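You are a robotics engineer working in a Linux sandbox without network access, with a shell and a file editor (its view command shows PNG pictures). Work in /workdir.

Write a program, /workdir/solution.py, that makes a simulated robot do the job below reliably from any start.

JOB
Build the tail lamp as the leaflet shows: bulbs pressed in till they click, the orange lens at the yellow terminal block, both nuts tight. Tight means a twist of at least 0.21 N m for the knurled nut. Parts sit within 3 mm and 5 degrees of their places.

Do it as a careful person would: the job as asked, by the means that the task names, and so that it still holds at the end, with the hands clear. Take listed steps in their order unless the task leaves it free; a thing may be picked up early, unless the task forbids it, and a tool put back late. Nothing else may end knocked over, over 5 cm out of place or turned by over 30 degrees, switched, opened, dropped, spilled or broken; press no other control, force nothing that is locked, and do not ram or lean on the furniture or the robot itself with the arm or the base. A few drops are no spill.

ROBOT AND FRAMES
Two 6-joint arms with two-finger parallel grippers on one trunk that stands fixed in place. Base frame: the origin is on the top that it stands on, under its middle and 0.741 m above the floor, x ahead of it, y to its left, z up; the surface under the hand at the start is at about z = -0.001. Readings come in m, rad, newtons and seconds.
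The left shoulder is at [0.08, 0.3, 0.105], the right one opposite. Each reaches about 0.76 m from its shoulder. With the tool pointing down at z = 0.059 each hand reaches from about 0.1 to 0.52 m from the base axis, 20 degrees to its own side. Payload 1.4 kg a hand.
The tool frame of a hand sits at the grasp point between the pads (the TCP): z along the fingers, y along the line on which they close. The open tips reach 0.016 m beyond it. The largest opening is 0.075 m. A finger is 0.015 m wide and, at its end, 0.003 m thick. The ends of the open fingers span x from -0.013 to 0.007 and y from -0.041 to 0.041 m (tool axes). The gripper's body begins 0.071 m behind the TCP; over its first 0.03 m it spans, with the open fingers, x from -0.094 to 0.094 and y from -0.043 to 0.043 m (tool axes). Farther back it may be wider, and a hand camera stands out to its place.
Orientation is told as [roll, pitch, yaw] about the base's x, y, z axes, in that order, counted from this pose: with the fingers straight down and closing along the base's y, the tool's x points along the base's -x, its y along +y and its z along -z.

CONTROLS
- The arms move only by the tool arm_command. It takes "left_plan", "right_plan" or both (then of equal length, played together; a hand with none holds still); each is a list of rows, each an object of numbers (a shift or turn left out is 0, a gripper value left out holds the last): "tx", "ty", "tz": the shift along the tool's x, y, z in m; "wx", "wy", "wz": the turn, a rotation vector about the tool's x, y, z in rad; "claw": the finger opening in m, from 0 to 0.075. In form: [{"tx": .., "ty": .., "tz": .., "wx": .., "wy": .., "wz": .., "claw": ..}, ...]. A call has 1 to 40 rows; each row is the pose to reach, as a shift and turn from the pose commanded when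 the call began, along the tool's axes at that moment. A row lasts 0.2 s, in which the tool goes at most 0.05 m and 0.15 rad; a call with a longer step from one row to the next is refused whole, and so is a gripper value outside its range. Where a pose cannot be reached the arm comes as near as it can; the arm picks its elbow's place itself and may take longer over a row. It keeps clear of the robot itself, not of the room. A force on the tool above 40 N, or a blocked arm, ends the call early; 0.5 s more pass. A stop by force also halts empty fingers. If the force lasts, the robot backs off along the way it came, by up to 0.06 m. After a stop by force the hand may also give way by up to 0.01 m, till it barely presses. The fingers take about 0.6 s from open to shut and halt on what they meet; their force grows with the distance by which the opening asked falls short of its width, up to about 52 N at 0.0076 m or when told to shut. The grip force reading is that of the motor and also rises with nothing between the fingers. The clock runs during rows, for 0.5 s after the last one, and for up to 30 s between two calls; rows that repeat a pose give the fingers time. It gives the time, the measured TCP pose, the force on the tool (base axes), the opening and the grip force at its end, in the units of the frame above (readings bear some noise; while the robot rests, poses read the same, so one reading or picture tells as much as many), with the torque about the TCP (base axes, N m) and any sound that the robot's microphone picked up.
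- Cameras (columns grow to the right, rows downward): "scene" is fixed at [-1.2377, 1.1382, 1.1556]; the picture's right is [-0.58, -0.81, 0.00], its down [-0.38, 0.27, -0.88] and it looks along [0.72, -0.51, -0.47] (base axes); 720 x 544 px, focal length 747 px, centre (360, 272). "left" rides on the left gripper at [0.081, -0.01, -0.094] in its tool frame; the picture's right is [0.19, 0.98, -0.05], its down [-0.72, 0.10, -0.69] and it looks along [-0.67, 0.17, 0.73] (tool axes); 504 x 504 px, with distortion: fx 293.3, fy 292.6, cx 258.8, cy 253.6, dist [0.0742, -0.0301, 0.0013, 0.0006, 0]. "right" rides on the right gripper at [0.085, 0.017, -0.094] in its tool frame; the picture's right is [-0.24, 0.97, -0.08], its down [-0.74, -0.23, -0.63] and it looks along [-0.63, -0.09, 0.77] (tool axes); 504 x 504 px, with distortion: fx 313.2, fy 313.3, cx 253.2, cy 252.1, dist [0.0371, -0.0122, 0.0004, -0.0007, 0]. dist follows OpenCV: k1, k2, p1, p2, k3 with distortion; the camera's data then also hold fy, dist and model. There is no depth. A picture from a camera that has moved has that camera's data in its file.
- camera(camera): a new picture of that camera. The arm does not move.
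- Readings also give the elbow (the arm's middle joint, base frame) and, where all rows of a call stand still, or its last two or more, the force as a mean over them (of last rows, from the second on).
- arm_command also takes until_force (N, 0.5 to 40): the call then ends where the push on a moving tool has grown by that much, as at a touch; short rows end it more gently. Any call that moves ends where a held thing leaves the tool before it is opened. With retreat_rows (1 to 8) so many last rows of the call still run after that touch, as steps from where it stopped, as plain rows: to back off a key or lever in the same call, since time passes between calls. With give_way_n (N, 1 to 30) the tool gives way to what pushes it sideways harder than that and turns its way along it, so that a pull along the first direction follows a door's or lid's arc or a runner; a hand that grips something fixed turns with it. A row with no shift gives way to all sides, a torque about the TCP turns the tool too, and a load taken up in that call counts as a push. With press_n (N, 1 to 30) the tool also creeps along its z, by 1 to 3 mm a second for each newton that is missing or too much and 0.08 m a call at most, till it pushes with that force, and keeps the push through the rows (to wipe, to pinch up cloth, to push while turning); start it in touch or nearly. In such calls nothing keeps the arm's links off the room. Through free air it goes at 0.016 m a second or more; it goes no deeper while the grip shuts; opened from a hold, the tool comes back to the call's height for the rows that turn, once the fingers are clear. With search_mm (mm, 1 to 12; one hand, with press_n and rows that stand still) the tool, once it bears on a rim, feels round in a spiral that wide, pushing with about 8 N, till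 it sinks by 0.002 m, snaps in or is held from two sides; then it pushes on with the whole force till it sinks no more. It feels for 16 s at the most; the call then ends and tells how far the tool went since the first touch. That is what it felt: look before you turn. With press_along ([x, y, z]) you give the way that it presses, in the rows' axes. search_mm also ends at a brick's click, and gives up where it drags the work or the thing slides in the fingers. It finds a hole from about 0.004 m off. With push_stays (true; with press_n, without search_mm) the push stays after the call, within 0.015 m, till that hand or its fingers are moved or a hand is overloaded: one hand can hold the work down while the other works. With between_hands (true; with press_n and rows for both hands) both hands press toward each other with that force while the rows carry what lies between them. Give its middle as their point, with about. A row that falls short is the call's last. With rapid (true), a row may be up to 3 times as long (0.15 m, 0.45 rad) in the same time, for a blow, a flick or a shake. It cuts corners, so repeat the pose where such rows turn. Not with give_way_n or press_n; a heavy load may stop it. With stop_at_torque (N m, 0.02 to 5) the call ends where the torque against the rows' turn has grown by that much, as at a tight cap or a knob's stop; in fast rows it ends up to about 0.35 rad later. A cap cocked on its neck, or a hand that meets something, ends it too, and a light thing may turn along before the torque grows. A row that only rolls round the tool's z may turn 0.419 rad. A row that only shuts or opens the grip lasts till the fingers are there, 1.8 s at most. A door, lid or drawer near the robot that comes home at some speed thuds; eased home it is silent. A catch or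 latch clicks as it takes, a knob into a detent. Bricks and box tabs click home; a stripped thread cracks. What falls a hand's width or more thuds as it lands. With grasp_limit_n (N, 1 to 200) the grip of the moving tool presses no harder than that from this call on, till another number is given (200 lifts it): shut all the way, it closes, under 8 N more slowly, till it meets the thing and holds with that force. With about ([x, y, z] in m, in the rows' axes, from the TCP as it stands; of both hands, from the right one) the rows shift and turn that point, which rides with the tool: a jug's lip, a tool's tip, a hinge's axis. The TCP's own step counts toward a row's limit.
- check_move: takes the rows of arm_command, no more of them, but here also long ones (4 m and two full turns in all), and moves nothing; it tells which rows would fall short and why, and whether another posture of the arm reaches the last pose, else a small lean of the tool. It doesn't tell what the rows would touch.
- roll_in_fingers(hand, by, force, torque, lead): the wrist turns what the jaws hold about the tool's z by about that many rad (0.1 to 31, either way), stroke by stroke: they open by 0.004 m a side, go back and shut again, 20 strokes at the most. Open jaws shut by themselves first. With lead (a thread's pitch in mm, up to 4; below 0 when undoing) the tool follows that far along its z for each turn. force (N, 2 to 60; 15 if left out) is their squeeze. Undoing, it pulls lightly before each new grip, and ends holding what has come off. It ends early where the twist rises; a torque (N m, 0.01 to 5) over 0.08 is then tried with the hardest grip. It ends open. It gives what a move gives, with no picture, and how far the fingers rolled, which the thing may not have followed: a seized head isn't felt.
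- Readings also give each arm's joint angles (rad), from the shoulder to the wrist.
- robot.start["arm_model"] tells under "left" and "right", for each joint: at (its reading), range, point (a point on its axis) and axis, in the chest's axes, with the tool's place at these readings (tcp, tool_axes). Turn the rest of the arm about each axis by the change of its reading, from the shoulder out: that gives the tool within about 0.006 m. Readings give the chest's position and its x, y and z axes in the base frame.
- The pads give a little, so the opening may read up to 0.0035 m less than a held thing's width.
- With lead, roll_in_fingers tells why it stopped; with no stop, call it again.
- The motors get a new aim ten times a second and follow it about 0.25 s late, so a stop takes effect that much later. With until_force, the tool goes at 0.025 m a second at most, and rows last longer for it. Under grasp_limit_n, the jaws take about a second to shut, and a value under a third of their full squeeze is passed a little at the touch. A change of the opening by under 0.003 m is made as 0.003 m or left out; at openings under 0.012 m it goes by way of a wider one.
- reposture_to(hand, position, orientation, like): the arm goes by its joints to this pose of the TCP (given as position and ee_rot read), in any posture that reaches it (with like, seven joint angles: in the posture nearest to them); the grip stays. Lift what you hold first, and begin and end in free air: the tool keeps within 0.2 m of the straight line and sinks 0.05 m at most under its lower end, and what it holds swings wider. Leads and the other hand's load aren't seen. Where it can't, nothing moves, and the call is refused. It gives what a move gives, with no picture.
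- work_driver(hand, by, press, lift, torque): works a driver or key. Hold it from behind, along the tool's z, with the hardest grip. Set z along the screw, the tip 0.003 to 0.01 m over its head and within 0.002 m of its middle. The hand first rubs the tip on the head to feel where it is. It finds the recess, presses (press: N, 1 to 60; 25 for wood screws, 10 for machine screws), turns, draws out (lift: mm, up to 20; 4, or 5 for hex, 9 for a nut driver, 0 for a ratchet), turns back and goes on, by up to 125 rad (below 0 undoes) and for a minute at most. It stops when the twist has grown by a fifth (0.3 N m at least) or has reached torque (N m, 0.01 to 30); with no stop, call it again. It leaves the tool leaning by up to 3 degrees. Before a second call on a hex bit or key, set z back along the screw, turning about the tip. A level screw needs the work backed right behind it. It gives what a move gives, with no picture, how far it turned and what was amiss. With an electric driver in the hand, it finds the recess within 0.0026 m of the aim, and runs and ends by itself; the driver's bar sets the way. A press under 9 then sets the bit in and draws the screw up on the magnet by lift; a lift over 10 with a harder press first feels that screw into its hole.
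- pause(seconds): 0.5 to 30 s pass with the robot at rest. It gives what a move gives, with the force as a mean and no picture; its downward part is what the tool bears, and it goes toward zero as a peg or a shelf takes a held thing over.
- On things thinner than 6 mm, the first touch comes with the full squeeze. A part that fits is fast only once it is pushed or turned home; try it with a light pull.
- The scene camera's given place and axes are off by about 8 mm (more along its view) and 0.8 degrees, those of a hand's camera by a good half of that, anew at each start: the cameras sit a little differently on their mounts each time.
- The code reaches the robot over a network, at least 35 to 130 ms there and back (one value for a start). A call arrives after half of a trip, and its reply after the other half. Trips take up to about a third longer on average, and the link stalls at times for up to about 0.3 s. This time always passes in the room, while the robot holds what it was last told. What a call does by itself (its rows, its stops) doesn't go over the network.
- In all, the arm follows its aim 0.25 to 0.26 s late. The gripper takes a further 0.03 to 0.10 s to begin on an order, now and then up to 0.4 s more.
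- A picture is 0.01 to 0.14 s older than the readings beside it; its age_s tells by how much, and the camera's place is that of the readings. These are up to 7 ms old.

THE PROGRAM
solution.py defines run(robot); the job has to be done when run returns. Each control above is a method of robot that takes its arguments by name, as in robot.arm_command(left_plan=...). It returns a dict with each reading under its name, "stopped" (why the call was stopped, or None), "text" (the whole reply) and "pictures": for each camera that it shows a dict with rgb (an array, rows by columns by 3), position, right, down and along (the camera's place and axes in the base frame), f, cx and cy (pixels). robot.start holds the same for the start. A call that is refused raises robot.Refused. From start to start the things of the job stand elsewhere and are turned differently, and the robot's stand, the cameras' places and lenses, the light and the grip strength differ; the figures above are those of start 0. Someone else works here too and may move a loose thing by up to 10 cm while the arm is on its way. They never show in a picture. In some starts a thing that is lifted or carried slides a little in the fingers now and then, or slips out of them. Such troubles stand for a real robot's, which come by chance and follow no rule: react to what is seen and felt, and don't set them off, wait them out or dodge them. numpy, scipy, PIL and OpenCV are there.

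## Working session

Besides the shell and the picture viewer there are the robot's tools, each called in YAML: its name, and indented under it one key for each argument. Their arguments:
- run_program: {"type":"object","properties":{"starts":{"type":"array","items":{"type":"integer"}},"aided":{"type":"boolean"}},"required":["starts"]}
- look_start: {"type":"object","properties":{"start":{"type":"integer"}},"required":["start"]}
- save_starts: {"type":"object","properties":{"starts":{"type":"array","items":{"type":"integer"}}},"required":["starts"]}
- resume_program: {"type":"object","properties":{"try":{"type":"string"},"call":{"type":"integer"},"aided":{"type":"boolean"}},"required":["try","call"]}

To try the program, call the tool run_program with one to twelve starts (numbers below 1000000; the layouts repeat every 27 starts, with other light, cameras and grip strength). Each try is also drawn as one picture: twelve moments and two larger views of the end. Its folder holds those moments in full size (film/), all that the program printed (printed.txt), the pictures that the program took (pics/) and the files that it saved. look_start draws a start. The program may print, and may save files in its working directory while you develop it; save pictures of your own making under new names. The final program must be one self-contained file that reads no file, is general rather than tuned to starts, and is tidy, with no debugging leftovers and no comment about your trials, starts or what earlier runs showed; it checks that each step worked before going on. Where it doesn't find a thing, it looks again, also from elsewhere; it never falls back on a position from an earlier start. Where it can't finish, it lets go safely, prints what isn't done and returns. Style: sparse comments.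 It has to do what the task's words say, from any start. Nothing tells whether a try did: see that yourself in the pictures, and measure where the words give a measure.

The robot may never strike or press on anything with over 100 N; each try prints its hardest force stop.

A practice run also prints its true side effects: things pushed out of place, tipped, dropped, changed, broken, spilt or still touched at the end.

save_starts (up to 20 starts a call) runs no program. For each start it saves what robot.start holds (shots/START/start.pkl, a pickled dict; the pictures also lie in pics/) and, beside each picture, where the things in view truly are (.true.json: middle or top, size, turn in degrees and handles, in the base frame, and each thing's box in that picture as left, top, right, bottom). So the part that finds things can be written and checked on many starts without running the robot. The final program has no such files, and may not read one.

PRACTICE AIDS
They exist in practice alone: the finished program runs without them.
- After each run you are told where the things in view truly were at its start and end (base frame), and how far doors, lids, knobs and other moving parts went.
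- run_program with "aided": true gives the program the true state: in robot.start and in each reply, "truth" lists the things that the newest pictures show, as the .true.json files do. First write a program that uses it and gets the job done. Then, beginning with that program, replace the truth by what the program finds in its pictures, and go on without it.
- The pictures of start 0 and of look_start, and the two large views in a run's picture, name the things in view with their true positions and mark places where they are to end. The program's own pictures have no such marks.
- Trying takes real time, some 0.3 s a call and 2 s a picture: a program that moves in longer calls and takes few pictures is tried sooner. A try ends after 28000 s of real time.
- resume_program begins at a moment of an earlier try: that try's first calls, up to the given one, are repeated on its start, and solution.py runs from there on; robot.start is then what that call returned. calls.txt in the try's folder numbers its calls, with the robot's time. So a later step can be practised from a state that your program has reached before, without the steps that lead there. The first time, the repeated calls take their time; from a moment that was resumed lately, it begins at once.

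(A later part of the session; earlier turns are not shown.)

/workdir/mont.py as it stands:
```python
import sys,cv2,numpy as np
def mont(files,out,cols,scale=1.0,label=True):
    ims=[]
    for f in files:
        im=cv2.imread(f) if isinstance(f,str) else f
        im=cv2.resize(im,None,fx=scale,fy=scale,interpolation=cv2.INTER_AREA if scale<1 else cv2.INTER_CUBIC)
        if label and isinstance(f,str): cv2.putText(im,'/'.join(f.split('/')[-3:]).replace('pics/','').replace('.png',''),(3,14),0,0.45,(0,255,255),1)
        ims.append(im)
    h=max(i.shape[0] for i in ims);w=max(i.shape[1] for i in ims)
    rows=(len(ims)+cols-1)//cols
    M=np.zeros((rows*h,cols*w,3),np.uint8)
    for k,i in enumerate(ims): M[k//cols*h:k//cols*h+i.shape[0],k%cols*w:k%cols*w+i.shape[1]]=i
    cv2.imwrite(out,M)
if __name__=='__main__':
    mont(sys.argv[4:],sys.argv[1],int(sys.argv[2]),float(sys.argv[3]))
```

View /workdir/v/a.png

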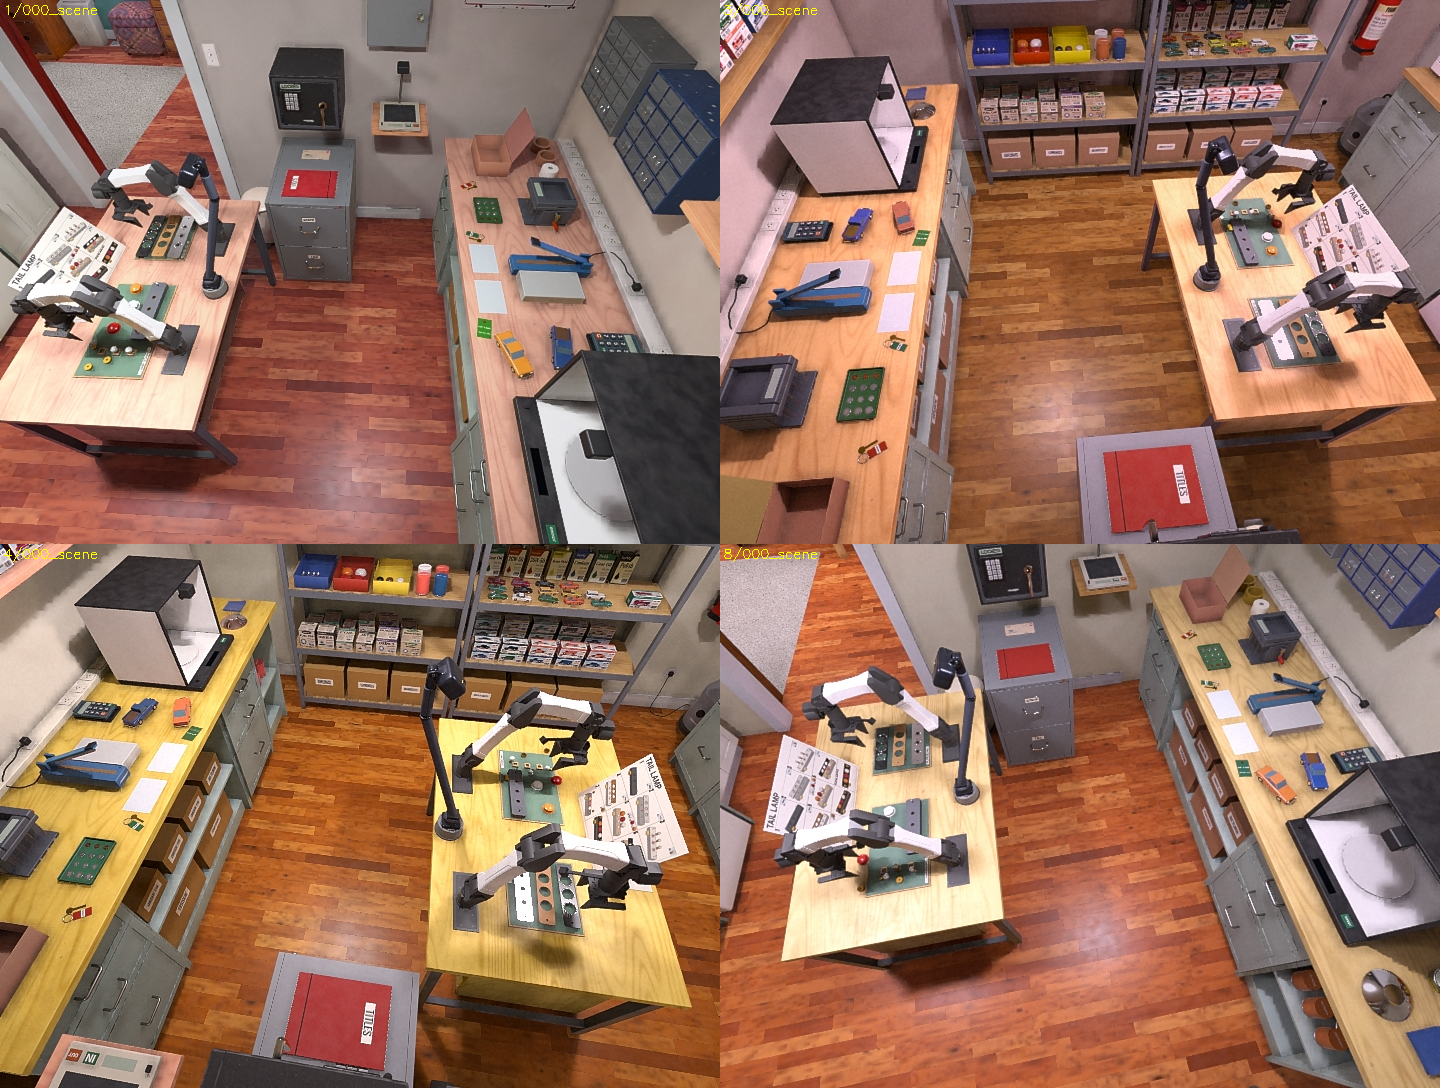

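View /workdir/v/b.png

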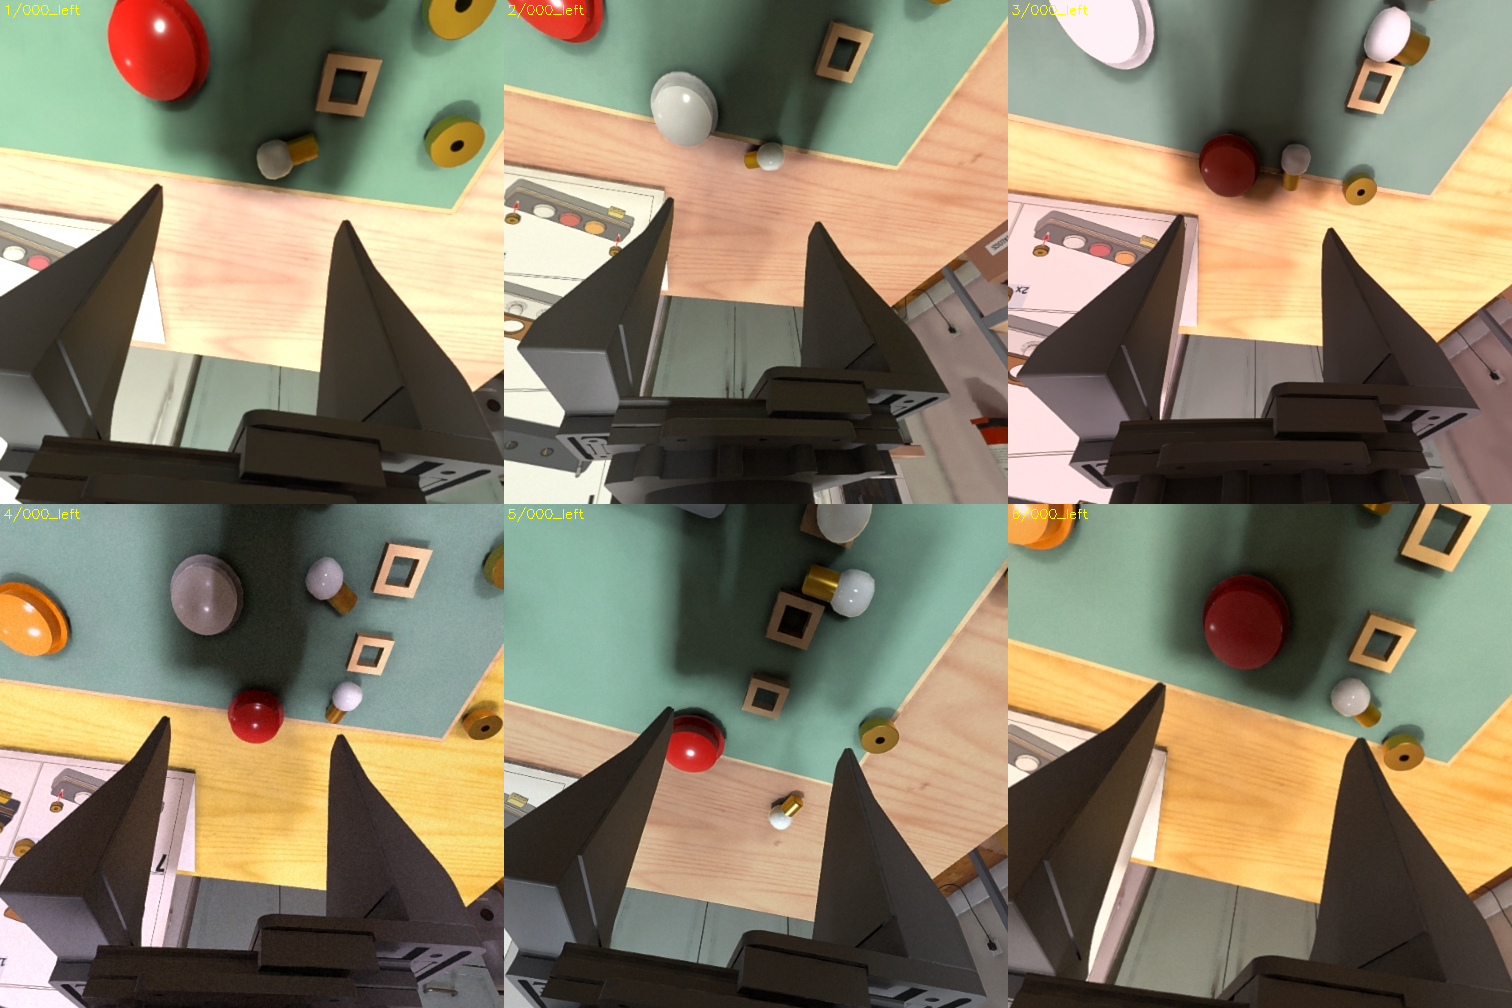

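```bash
cd /workdir && cat > summ.py <<'E'
import json,sys,glob,pickle
import numpy as np
for s in range(30):
    th={}
    for c in ['scene','left','right']:
        for t in json.load(open(f'shots/{s}/pics/000_{c}.true.json'))['things']:
            k=(t['name'],tuple(t['centre']))
            if k not in th: th[k]=t
    o=f'{s:2d} '
    for t in th.values():
        n=t['name']
        c=[int(round(v*1000)) for v in t['centre']]
        if n=='lamp housing': o+=f"H{c[0]},{c[1]} L{t['size'][0]} y{t['yaw']:.0f} z{t['foot_top_z'][0]}|"
        elif n in('reflector plate','cork gasket','lamp bezel'): o+=f"{n.split()[-1][0]}{c[0]},{c[1]}"+(f"t{t['tilt']}" if t['tilt'] else '')+' '
        elif 'lens' in n: o+=f"{n[0].upper()}{c[0]},{c[1]}"+(f"t{t['tilt']}" if t['tilt'] else '')+' '
        elif 'bulb' in n: o+=f"B{c[0]},{c[1]}"+(f"t{t['tilt']}" if t['tilt'] else '')+' '
        elif 'nut' in n: o+=f"N{c[0]},{c[1]}"+(f"t{t['tilt']}" if t['tilt'] else '')+' '
    print(o)
for s in range(0,12):
    st=pickle.load(open(f'shots/{s}/start.pkl','rb'))
    o=''
    for h in('left','right'):
        R=np.array(st['arm_model'][h]['tool_axes']).T
        p=st['pictures'][h]
        o+=f"{np.round(R.T@(p['position']-st[h+'_position']),3)} {np.round(R.T@p['along'],2)} f{p['f']} {p['rgb'].shape[:2]} k{p.get('dist',[0])[0]} {p.get('model')}|"
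    print(s,o)
E
python3 summ.py
```

```text
 0 H231,126 L0.271 y-94 z0.007|p201,-305 g280,-315 b356,-300t7 O421,200 R330,120 W358,45 B263,311 B320,307 B424,324t80 N298,392 N426,388 
 1 H233,138 L0.279 y-88 z0.002|p252,-292 g325,-292 b403,-288 O349,30 R361,230 W324,120 B247,330 B305,332 B407,308t80 N323,371 N383,404 
 2 H223,158 L0.259 y-86 z0.001|p253,-277 g328,-272 b401,-274 O319,85 R354,175 W398,249 B229,337 B284,276t80 B418,317t57 N224,426 N291,377 
 3 H206,182 L0.258 y-90 z0.001|p201,-254 g285,-254 b365,-254 O323,121 R402,272 W330,197 B309,360t80 B393,322t78 N401,381 
 4 H269,203 L0.245 y-91 z0.002|p255,-236 g329,-241 b408,-240 O397,137 R452,295 W367,255 B353,332t80 B430,359t80 N330,428 N439,477 
 5 H282,136 L0.261 y-95 z0.008|p244,-298 g318,-302 b392,-312 R477,256 W396,111 B317,313 B350,325t80 B548,349t80 N322,423t10 N436,388 
 6 H245,174 L0.269 y-92 z0.003|p227,-259 g311,-267 b394,-265 O358,157 R393,276 W344,74 B309,322t80 B423,357t80 N451,404 
 7 H250,168 L0.247 y-91 z0.0|p234,-270 g316,-272 b399,-273 O335,45 R456,286t16 W343,171 B322,337 B360,302t80 N403,439t10 
 8 H217,119 L0.251 y-90 z0.004|p207,-318 g291,-323 b372,-319 R427,229t15 W327,30 B225,316 B289,292 B338,323t80 N278,347 N428,349 
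 9 H250,132 L0.247 y-89 z0.006|p250,-307 g335,-304 b411,-304 O342,69 R356,125 W348,189 B264,302 B335,283t80 B451,253t98 N291,357 N420,358 
10 H236,144 L0.243 y-93 z0.001|p209,-296 g284,-300 b371,-299 R444,265t15 W361,165 B262,309 B326,275t80 B451,351t80 N325,377 N388,381 
11 H245,147 L0.28 y-91 z0.007|p240,-283 g319,-286 b400,-286 O450,263 R375,69 W385,136 B281,377t80 B307,315t80 B414,343t80 N224,404 N330,394 
12 H251,252 L0.275 y-86 z0.0|p276,-179 g360,-172 b442,-169 O392,339 R366,238 W382,159 B327,404t80 B437,440t80 
13 H255,155 L0.28 y-87 z0.001|p283,-275 g362,-270 b440,-266 O343,187 R387,84 W430,241 B299,328t80 B321,394t80 B362,307t80 N242,425 N420,420 
14 H204,195 L0.258 y-84 z0.006|p251,-239 g326,-231 b402,-223 O301,204 R305,308 W317,97 B361,337t80 N286,415 
15 H267,124 L0.258 y-93 z0.003|p240,-311 g319,-317 b422,-317 O391,106 R377,4 W425,214 B294,300 B348,262t80 B525,231t80 N269,370 N355,343 
16 H224,198 L0.247 y-84 z0.002|p262,-240 g343,-230 b442,-222 O355,306 R337,104 W339,228 B298,413t80 N364,499 
17 H215,231 L0.282 y-89 z-0.001|p226,-198 g305,-195 b380,-197 O395,328 W345,145 B298,455t80 B409,414t80 N237,473 
18 H216,155 L0.268 y-87 z0.005|p244,-277 g322,-275 b395,-269 O349,66 R361,228 W310,155 B246,337 B296,312t80 B366,343t80 N239,442 N395,419 
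19 H253,116 L0.25 y-95 z0.006|p206,-320 g292,-330 b378,-334 O364,15 W413,183 B285,286 B343,259 B424,234t80 N280,359 N388,386 
20 H242,134 L0.275 y-96 z0.008|p199,-296 g281,-304 b363,-312 O342,-2 R387,115 W379,242 B256,332 B313,315 B437,342t80 N293,356 N356,380 
21 H273,103 L0.247 y-95 z0.003|p226,-333 g305,-344 b385,-348 O384,138 R450,194 W387,-6 B324,258 B369,300t80 B489,293t57 N358,386 N456,347 
22 H234,137 L0.271 y-90 z0.006|p230,-296 g313,-294 b397,-287 O353,126 R373,28 W374,226 B311,301 B396,353t80 N378,400 
23 H254,133 L0.274 y-95 z0.003|p217,-298 g294,-305 b375,-324 O329,48 R355,195 W456,269 B347,313 B443,344t80 N310,408 N394,363 
24 H247,165 L0.267 y-84 z0.005|p300,-265 g373,-258 b461,-244 O377,176 R420,298 W386,91 B235,389t80 B333,308t80 B377,406t80 
25 H245,174 L0.264 y-88 z0.006|p258,-260 g336,-258 b415,-256 O343,299 R341,50 W365,158 B313,357 B426,350t80 N264,412 N423,438 
26 H272,146 L0.255 y-93 z0.001|p237,-290 g325,-293 b407,-300 O375,154 R458,220 W359,67 B295,343 B331,320 B411,271t80 N333,375 N432,386 
27 H231,126 L0.271 y-94 z0.007|p201,-305 g280,-315 b356,-300t7 O421,200 R330,120 W358,45 B263,311 B320,307 B424,324t80 N298,392 N426,388 
28 H233,138 L0.279 y-88 z0.002|p252,-292 g325,-292 b403,-288 O349,30 R361,230 W324,120 B305,332 B407,308t80 N323,371 N383,404 
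29 H223,158 L0.259 y-86 z0.001|p253,-277 g328,-272 b401,-274 O319,85 R354,175 W398,249 B284,276t80 B418,317t57 N291,377 
0 [ 0.08  -0.011 -0.094] [-0.67  0.17  0.73] f293.3 (504, 504) k0.0742 radial|[ 0.086  0.016 -0.094] [-0.63 -0.09  0.77] f313.2 (504, 504) k0.0371 radial|
1 [ 0.083 -0.012 -0.096] [-0.67  0.1   0.74] f306.7 (504, 504) k0.0765 radial|[ 0.083  0.018 -0.096] [-0.68 -0.07  0.73] f281.9 (504, 504) k0.0654 radial|
2 [ 0.08  -0.022 -0.096] [-0.66  0.18  0.73] f256.9 (504, 504) k0.0473 radial|[ 0.08   0.017 -0.095] [-0.69 -0.09  0.71] f266.9 (504, 504) k0.0106 radial|
3 [ 0.079 -0.015 -0.096] [-0.65  0.12  0.75] f255.8 (504, 504) k0.0507 radial|[ 0.083  0.011 -0.092] [-0.64 -0.16  0.75] f254.1 (504, 504) k0.0498 radial|
4 [ 0.083 -0.012 -0.096] [-0.67  0.09  0.74] f316.4 (504, 504) k0.0256 radial|[ 0.087  0.013 -0.096] [-0.65 -0.16  0.75] f272.0 (504, 504) k0.0559 radial|
5 [ 0.084 -0.012 -0.094] [-0.65  0.08  0.76] f323.4 (504, 504) k0.0621 radial|[ 0.082  0.015 -0.095] [-0.65 -0.07  0.76] f257.2 (504, 504) k0.0276 radial|
6 [ 0.081 -0.017 -0.093] [-0.66  0.15  0.74] f316.5 (504, 504) k0.0376 radial|[ 0.078  0.012 -0.094] [-0.7  -0.12  0.71] f285.4 (504, 504) k0.0524 radial|
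7 [ 0.083 -0.016 -0.094] [-0.63  0.12  0.77] f257.0 (504, 504) k0.0274 radial|[ 0.086  0.018 -0.095] [-0.59 -0.17  0.79] f330.5 (504, 504) k0.0069 radial|
8 [ 0.08  -0.015 -0.094] [-0.68  0.17  0.72] f268.1 (504, 504) k0.0046 radial|[ 0.085  0.01  -0.093] [-0.66 -0.14  0.73] f331.6 (504, 504) k0.0035 radial|
9 [ 0.077 -0.016 -0.092] [-0.62  0.06  0.78] f256.8 (504, 504) k0.0599 radial|[ 0.079  0.016 -0.095] [-0.63 -0.06  0.77] f313.2 (504, 504) k0.0358 radial|
10 [ 0.081 -0.013 -0.094] [-0.71  0.08  0.7 ] f265.7 (504, 504) k0.0294 radial|[ 0.08   0.017 -0.092] [-0.66 -0.15  0.74] f292.4 (504, 504) k0.0398 radial|
11 [ 0.082 -0.022 -0.096] [-0.59  0.17  0.79] f279.9 (504, 504) k0.0439 radial|[ 0.076  0.019 -0.094] [-0.57 -0.17  0.81] f273.1 (504, 504) k-0.0017 radial|
```

```bash
cd /workdir && mkdir -p src && cat > src/base0.py <<'E'
import time
import numpy as np
import cv2
from scipy.spatial.transform import Rotation as Rot

DOWN = np.diag([-1.0, 1.0, -1.0])
def rv(v): return Rot.from_rotvec(np.asarray(v, float)).as_matrix()
def logr(R): return Rot.from_matrix(R).as_rotvec()
def rpy(r, p, y): return Rot.from_euler('xyz', [r, p, y]).as_matrix() @ DOWN

class Arm:
    def __init__(s, robot, name):
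        s.r, s.name = robot, name
        s.take(robot.start)
        s.cp, s.cR = s.p.copy(), s.R.copy()
    def take(s, o):
        s.o = o
        s.p = np.array(o[s.name + '_position']); s.R = rpy(*o[s.name + '_ee_rot'])
    def go(s, p, R, claw=None, hold=0, step=0.04, **kw):
        p = np.array(p, float)
        d = s.cR.T @ (p - s.cp); w = logr(s.cR.T @ R)
        n = int(max(1, np.ceil(max(np.linalg.norm(d) / step, np.linalg.norm(w) / 0.13))))
        rows = []
        for k in list(range(1, n + 1)) + [n] * hold:
            row = dict(zip(('tx', 'ty', 'tz', 'wx', 'wy', 'wz'), map(float, np.r_[d, w] * k / n)))
            if claw is not None: row['claw'] = claw
            rows.append(row)
        o = s.r.arm_command(**{s.name + '_plan': rows}, **kw)
        s.cp, s.cR = p, R
        s.take(o)
        print(s.name, 'cmd', p.round(4), 'err mm', ((s.p - p) * 1e3).round(1), 'deg', np.degrees(logr(s.R @ R.T)).round(2), 'F', o[s.name+'_contact_force'], 'q', o[s.name+'_joint angles'], o['stopped'])
        return o
E
cat src/base0.py > solution.py; cat >> solution.py <<'E'

def run(robot):
    import os
    print(os.getcwd(), os.listdir('.'), [a for a in dir(robot) if not a.startswith('_')])
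    L, R = Arm(robot, 'left'), Arm(robot, 'right')
    o = L.go([0.33, 0.25, 0.22], rpy(0, 0, 0))
    print(o['text']); print({k: v for k, v in o.items() if k not in ('text', 'pictures')}, list(o['pictures']))
    L.go([0.40, 0.10, 0.22], rpy(0, -0.3, 0))
    o = robot.camera(camera='left')
    print(o['text']); print({k: v for k, v in o.items() if k not in ('text', 'pictures')}, list(o['pictures']))
    L.go([0.43, 0.10, 0.27], rpy(0, -0.6, 0))
    robot.camera(camera='left')
    L.go([0.43, -0.07, 0.27], rpy(0, -0.6, -0.2))
    robot.camera(camera='left')
    L.go([0.42, -0.07, 0.18], rpy(0, -0.45, -0.2))
    robot.camera(camera='left')
    L.go([0.42, 0.1, 0.18], rpy(0, -0.45, -0.2))
    robot.camera(camera='left')
    L.go([0.25, 0.13, 0.2], rpy(0, 0.3, 0))
    robot.camera(camera='left')
    L.go([0.23, 0.13, 0.12], rpy(0, 0.0, 0))
    robot.camera(camera='left')
    L.go([0.23, 0.13, 0.09], rpy(0, 0.0, 0))
    robot.camera(camera='left')
    L.go([0.23, 0.13, 0.1], rpy(0, 0.0, -1.57))
    robot.camera(camera='left')
    L.go([0.27, 0.32, 0.15], rpy(0, 0.3, 0))
    robot.camera(camera='left')
    R.go([0.25, -0.3, 0.15], rpy(0, 0.3, 0))
    robot.camera(camera='right')
    R.go([0.22, -0.3, 0.07], rpy(0, 0.0, 0))
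    robot.camera(camera='right')
    R.go([0.28, -0.3, 0.07], rpy(0, 0.0, 1.57))
    robot.camera(camera='right')
E
```

```text
(no output)
```

run_program:
  starts: [1]
  aided: true

```text
start 1: the program ran to its end; ended at 25 s after 27 calls; force stops 0; side effects: none; picture: runs/003_start1/film.png
truly, at the start (base frame, m): lamp housing middle [0.233, 0.138, 0.031], turned -88.0 degrees; reflector plate middle [0.252, -0.292, 0.014], turned -88.0 degrees; cork gasket middle [0.325, -0.292, 0.015], turned 91.0 degrees; lamp bezel middle [0.403, -0.288, 0.013], turned 92.0 degrees; orange lens middle [0.349, 0.03, 0.016], turned -134.0 degrees; red lens middle [0.361, 0.23, 0.016], turned -75.0 degrees; white lens middle [0.324, 0.12, 0.016], turned -130.0 degrees; push-in bulb middle [0.247, 0.33, 0.021], turned -164.0 degrees; push-in bulb middle [0.305, 0.332, 0.021], turned -61.0 degrees; push-in bulb middle [0.407, 0.308, 0.012], turned 116.0 degrees; knurled nut middle [0.323, 0.371, 0.01], turned 153.0 degrees; knurled nut middle [0.383, 0.404, 0.01], turned -7.0 degrees; plate board middle [0.323, -0.29, 0.003], turned -88.0 degrees; lamp board middle [0.309, 0.215, 0.002], turned -88.0 degrees; tail lamp leaflet middle [0.602, -0.009, 0.126], turned -89.0 degrees
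truly, at the end (base frame, m): lamp housing middle [0.233, 0.138, 0.031], turned -88.0 degrees; reflector plate middle [0.252, -0.292, 0.014], turned -88.0 degrees; cork gasket middle [0.325, -0.292, 0.015], turned 91.0 degrees; lamp bezel middle [0.403, -0.288, 0.013], turned 92.0 degrees; orange lens middle [0.349, 0.03, 0.016], turned -134.0 degrees; red lens middle [0.361, 0.23, 0.016], turned -75.0 degrees; white lens middle [0.324, 0.12, 0.016], turned -130.0 degrees; push-in bulb middle [0.247, 0.33, 0.021], turned -164.0 degrees; push-in bulb middle [0.305, 0.332, 0.021], turned -61.0 degrees; push-in bulb middle [0.405, 0.307, 0.012], turned 171.0 degrees; knurled nut middle [0.323, 0.371, 0.01], turned 153.0 degrees; knurled nut middle [0.383, 0.404, 0.01], turned -7.0 degrees; plate board middle [0.323, -0.29, 0.003], turned -88.0 degrees; lamp board middle [0.309, 0.215, 0.002], turned -88.0 degrees; tail lamp leaflet middle [0.602, -0.009, 0.126], turned -89.0 degrees
: [0.028, 0.028, 0.017], 'yaw': 153.0, 'tilt': 0, 'foot_top_z': [0.002, 0.019]}, {'name': 'knurled nut', 'centre': [0.383, 0.404, 0.01], 'size': [0.028, 0.028, 0.017], 'yaw': -7.0, 'tilt': 0, 'foot_top_z': [0.002, 0.019]}, {'name': 'plate board', 'centre': [0.323, -0.29, 0.003], 'size': [0.286, 0.246, 0.019], 'yaw': -88.0, 'tilt': 0, 'foot_top_z': [-0.007, 0.012]}, {'name': 'lamp board', 'centre': [0.309, 0.215, 0.002], 'size': [0.447, 0.277, 0.018], 'yaw': -88.0, 'tilt': 0, 'foot_top_z': [-0.007, 0.011]}, {'name': 'tail lamp leaflet', 'centre': [0.602, -0.009, 0.126], 'size': [0.42, 0.193, 0.265], 'yaw': -89.0, 'tilt': 0, 'foot_top_z': [-0.007, 0.258]}]} ['left']
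left cmd [0.43 0.1  0.27] err mm [ 35.7  23.1 -56.5] deg [-0.34  1.14  0.58] F [0.0, 0.1, -0.1] q [0.464, 0.391, 0.0, 1.049, 1.171, 1.819, 0.408] None
left cmd [ 0.43 -0.07  0.27] err mm [ 33.8  81.3 -46.7] deg [-0.95 -0.25  3.85] F [-1.3, 2.0, -0.1] q [0.677, 0.827, 0.0, 0.272, 1.499, 1.859, 0.468] None
left cmd [ 0.42 -0.07  0.18] err mm [ 33.2  77.4 -57. ] deg [0.87 0.78 3.49] F [7.6, -5.8, 3.6] q [0.675, 0.71, 0.0, 0.878, 1.18, 1.798, 0.489] None
left cmd [0.42 0.1  0.18] err mm [ 21.8  74.9 -53.8] deg [0.36 0.93 4.17] F [3.6, -2.7, 3.2] q [0.333, 0.269, 0.0, 1.531, 0.918, 1.66, 0.185] None
left cmd [0.25 0.13 0.2 ] err mm [ 50.6  60.6 -60.1] deg [-0.48 -7.4   1.34] F [2.5, -1.2, 0.4] q [0.328, 0.265, 0.0, 1.508, 1.525, 1.503, 0.346] None
left cmd [0.23 0.13 0.12] err mm [ 60.9  58.8 -59.7] deg [-1.12 -6.73  2.22] F [3.4, -0.8, 1.4] q [0.396, 0.016, 0.0, 2.056, 0.955, 1.6, 0.433] None
left cmd [0.23 0.13 0.09] err mm [ 64.2  56.8 -55.7] deg [-1.45 -7.65  2.12] F [-0.6, 0.3, 1.6] q [0.398, 0.045, 0.0, 2.133, 0.831, 1.6, 0.433] None
left cmd [0.23 0.13 0.1 ] err mm [ 79.6  44.4 -55. ] deg [ -4.34 -10.8    2.77] F [4.4, -2.6, 0.7] q [0.621, -0.005, 0.0, 2.161, 0.789, 1.623, -0.906] None
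left cmd [0.27 0.32 0.15] err mm [ 46.4  61.3 -58.4] deg [-0.3  -7.8   1.41] F [-5.1, -0.6, -1.0] q [-0.251, 0.305, 0.0, 1.646, 1.351, 1.6, -0.227] None
right cmd [ 0.25 -0.3   0.15] err mm [ 62.3   3.  -16.2] deg [ 0.27 -6.59 -0.18] F [4.6, 0.2, 0.8] q [0.007, 0.26, 0.0, 1.545, 1.524, 1.564, 0.009] None
right cmd [ 0.22 -0.3   0.07] err mm [ 69.6   2.9 -16. ] deg [ 0.51 -6.02 -0.09] F [1.3, -0.2, 0.5] q [0.005, -0.051, 0.0, 2.147, 0.942, 1.564, 0.007] None
right cmd [ 0.28 -0.3   0.07] err mm [ 66.4   2.  -10.5] deg [ 0.25 -6.19 -0.59] F [-1.6, -1.0, -1.2] q [0.168, 0.009, 0.0, 2.086, 0.939, 1.585, -1.393] None
```

```bash
cd /workdir && ls runs/003_start1 runs/003_start1/* | head -90; cut -c1-420 runs/003_start1/printed.txt | head -60; cat runs/003_start1/calls.txt | cut -c1-200 | head
```

```text
runs/003_start1/calls.txt
runs/003_start1/film.png
runs/003_start1/printed.txt
runs/003_start1/solution.py

runs/003_start1:
calls.txt
film
film.png
pics
printed.txt
solution.py

runs/003_start1/film:
00_0s.png
01_0s.png
02_6s.png
03_6s.png
04_12s.png
05_12s.png
06_19s.png
07_19s.png
08_25s.png
09_25s.png
10_25s.png
11_25s.png

runs/003_start1/pics:
000_left.json
000_left.png
000_right.json
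000_right.png
000_scene.json
000_scene.png
003_left.json
003_left.png
005_left.json
005_left.png
008_left.json
008_left.png
010_left.json
010_left.png
012_left.json
012_left.png
014_left.json
014_left.png
017_left.json
017_left.png
019_left.json
019_left.png
021_left.json
021_left.png
024_left.json
024_left.png
026_right.json
026_right.png
028_right.json
028_right.png
031_right.json
031_right.png
/workdir/runs/003_start1 ['.link', 'solution.py', 'printed.txt', 'pics'] ['Refused', 'start']
left cmd [0.33 0.25 0.22] err mm [ 34.3  23.2 -60.3] deg [-0.4  1.2  0. ] F [-2.3, 1.1, -2.8] q [0.073, 0.33, 0.0, 1.304, 1.527, 1.562, 0.073] None
time_s: 1.2
left_position: [0.3643, 0.2732, 0.1597]
left_ee_rot: [-0.007, 0.021, 0.0]
left_contact_force: [-2.3, 1.1, -2.8]
left_moment: [-0.03, -0.05, -0.05]
left_finger_gap: 0.075
left_grip_force: 0.0
left_joint angles: [0.073, 0.33, 0.0, 1.304, 1.527, 1.562, 0.073]
left_elbow: [0.165, 0.2919, 0.3549]
left hand out of reach, approached as far as the arm can: row 3 (row 3: joint 4 at its end (1 is at the shoulder); short by 0.033 m and 0.0 rad)
right_position: [0.3962, -0.2953, 0.1192]
right_ee_rot: [0.009, 0.039, 0.0]
right_contact_force: [-0.3, -0.3, 0.6]
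right_moment: [0.0, -0.02, 0.0]
right_finger_gap: 0.075
right_grip_force: 0.0
right_joint angles: [0.009, 0.461, 0.0, 1.286, 1.431, 1.562, 0.009]
right_elbow: [0.1969, -0.2991, 0.3409]
left joints allow a turn about the tool's z of: [2.269, -2.094]
chest position: [0.0, -0.0, 0.1051]
chest axes: [[1.0, 0.0, 0.0], [0.0, 1.0, 0.0], [0.0, 0.0, 1.0]]
{'stopped': None, 'time_s': 1.2, 'left_position': [0.3643, 0.2732, 0.1597], 'left_ee_rot': [-0.007, 0.021, 0.0], 'left_contact_force': [-2.3, 1.1, -2.8], 'left_moment': [-0.03, -0.05, -0.05], 'left_finger_gap': 0.075, 'left_grip_force': 0.0, 'left_joint angles': [0.073, 0.33, 0.0, 1.304, 1.527, 1.562, 0.073], 'left_elbow': [0.165, 0.2919, 0.3549], 'left hand out of reach, approached as far as the arm can': 'row 3 (ro
left cmd [0.4  0.1  0.22] err mm [ 31.2  25.8 -51.7] deg [-0.38  0.69 -0.23] F [-5.4, 3.4, -3.6] q [0.442, 0.49, 0.0, 1.023, 1.363, 1.686, 0.424] None
taken
{'stopped': None, 'taken': '', 'truth': [{'name': 'lamp housing', 'centre': [0.233, 0.138, 0.031], 'size': [0.279, 0.081, 0.059], 'yaw': -88.0, 'tilt': 0, 'foot_top_z': [0.002, 0.06]}, {'name': 'reflector plate', 'centre': [0.252, -0.292, 0.014], 'size': [0.272, 0.06, 0.004], 'yaw': -88.0, 'tilt': 0, 'foot_top_z': [0.012, 0.016]}, {'name': 'cork gasket', 'centre': [0.325, -0.292, 0.015], 'size': [0.272, 0.06, 0.006],
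left cmd [0.43 0.1  0.27] err mm [ 35.7  23.1 -56.5] deg [-0.34  1.14  0.58] F [0.0, 0.1, -0.1] q [0.464, 0.391, 0.0, 1.049, 1.171, 1.819, 0.408] None
left cmd [ 0.43 -0.07  0.27] err mm [ 33.8  81.3 -46.7] deg [-0.95 -0.25  3.85] F [-1.3, 2.0, -0.1] q [0.677, 0.827, 0.0, 0.272, 1.499, 1.859, 0.468] None
left cmd [ 0.42 -0.07  0.18] err mm [ 33.2  77.4 -57. ] deg [0.87 0.78 3.49] F [7.6, -5.8, 3.6] q [0.675, 0.71, 0.0, 0.878, 1.18, 1.798, 0.489] None
left cmd [0.42 0.1  0.18] err mm [ 21.8  74.9 -53.8] deg [0.36 0.93 4.17] F [3.6, -2.7, 3.2] q [0.333, 0.269, 0.0, 1.531, 0.918, 1.66, 0.185] None
left cmd [0.25 0.13 0.2 ] err mm [ 50.6  60.6 -60.1] deg [-0.48 -7.4   1.34] F [2.5, -1.2, 0.4] q [0.328, 0.265, 0.0, 1.508, 1.525, 1.503, 0.346] None
left cmd [0.23 0.13 0.12] err mm [ 60.9  58.8 -59.7] deg [-1.12 -6.73  2.22] F [3.4, -0.8, 1.4] q [0.396, 0.016, 0.0, 2.056, 0.955, 1.6, 0.433] None
left cmd [0.23 0.13 0.09] err mm [ 64.2  56.8 -55.7] deg [-1.45 -7.65  2.12] F [-0.6, 0.3, 1.6] q [0.398, 0.045, 0.0, 2.133, 0.831, 1.6, 0.433] None
left cmd [0.23 0.13 0.1 ] err mm [ 79.6  44.4 -55. ] deg [ -4.34 -10.8    2.77] F [4.4, -2.6, 0.7] q [0.621, -0.005, 0.0, 2.161, 0.789, 1.623, -0.906] None
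left cmd [0.27 0.32 0.15] err mm [ 46.4  61.3 -58.4] deg [-0.3  -7.8   1.41] F [-5.1, -0.6, -1.0] q [-0.251, 0.305, 0.0, 1.646, 1.351, 1.6, -0.227] None
right cmd [ 0.25 -0.3   0.15] err mm [ 62.3   3.  -16.2] deg [ 0.27 -6.59 -0.18] F [4.6, 0.2, 0.8] q [0.007, 0.26, 0.0, 1.545, 1.524, 1.564, 0.009] None
right cmd [ 0.22 -0.3   0.07] err mm [ 69.6   2.9 -16. ] deg [ 0.51 -6.02 -0.09] F [1.3, -0.2, 0.5] q [0.005, -0.051, 0.0, 2.147, 0.942, 1.564, 0.007] None
right cmd [ 0.28 -0.3   0.07] err mm [ 66.4   2.  -10.5] deg [ 0.25 -6.19 -0.59] F [-1.6, -1.0, -1.2] q [0.168, 0.009, 0.0, 2.086, 0.939, 1.585, -1.393] None
1 1.2 s arm_command
2 2.8 s arm_command
3 2.9 s camera
4 4.1 s arm_command
5 4.2 s camera
6 5.6 s arm_command
7 5.7 s camera
8 6.9 s arm_command
9 7.0 s camera
10 8.6 s arm_command
```

View /workdir/runs/003_start1/film.png

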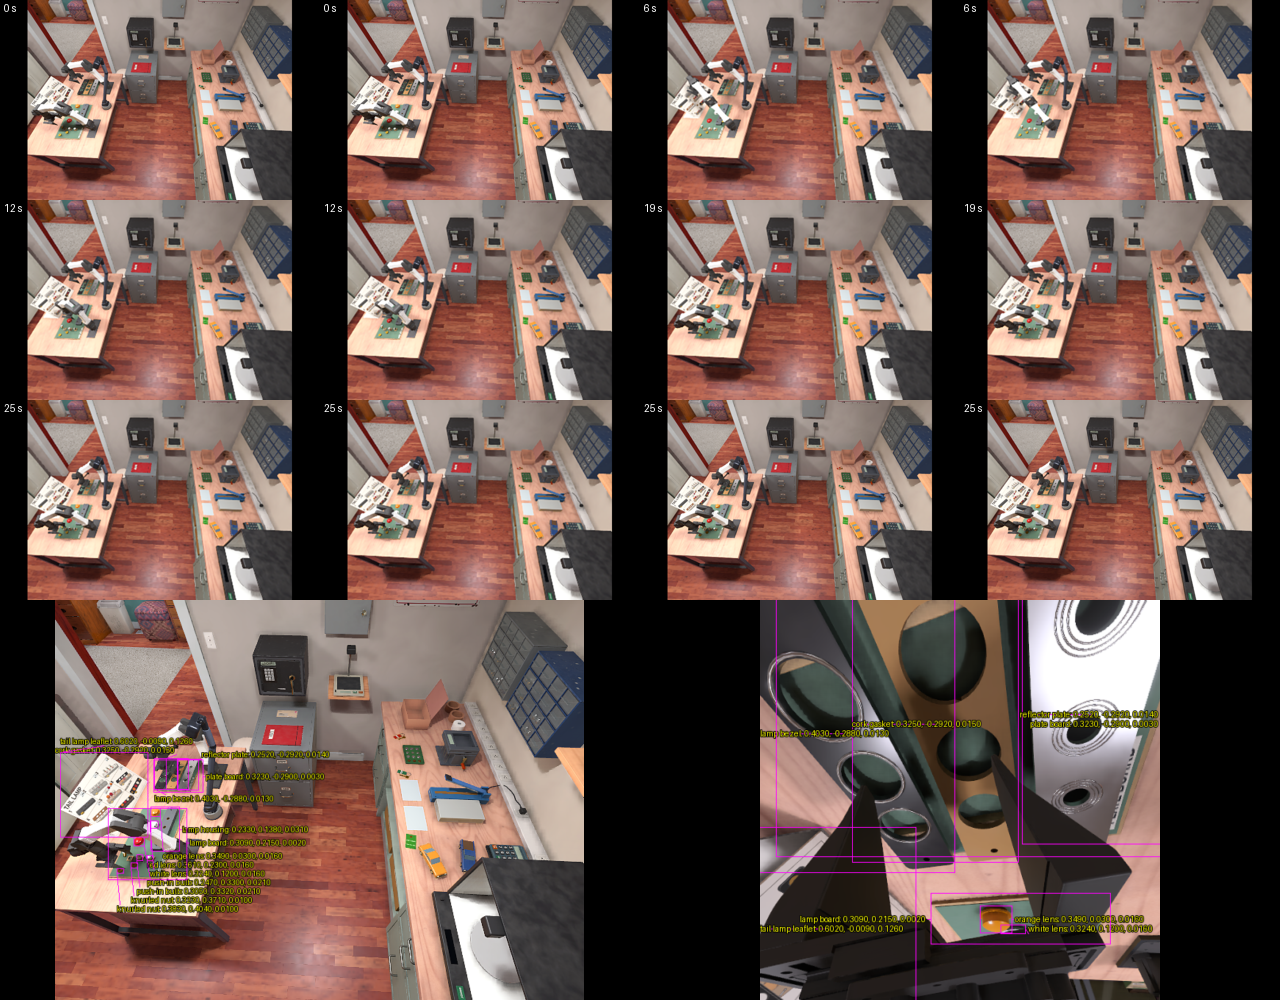

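```bash
cd /workdir && python3 -c "
import cv2
from mont import mont
P='runs/003_start1/pics/'
mont([cv2.rotate(cv2.imread(P+f+'.png'),cv2.ROTATE_180) for f in ['003_left','005_left','008_left','010_left','014_left','017_left']],'v/a.png',3,1.0)
mont([cv2.imread(P+f+'.png') for f in ['019_left','021_left','024_left','026_right','028_right','031_right']],'v/b.png',3,1.0)
"
```

```text
(no output)
```

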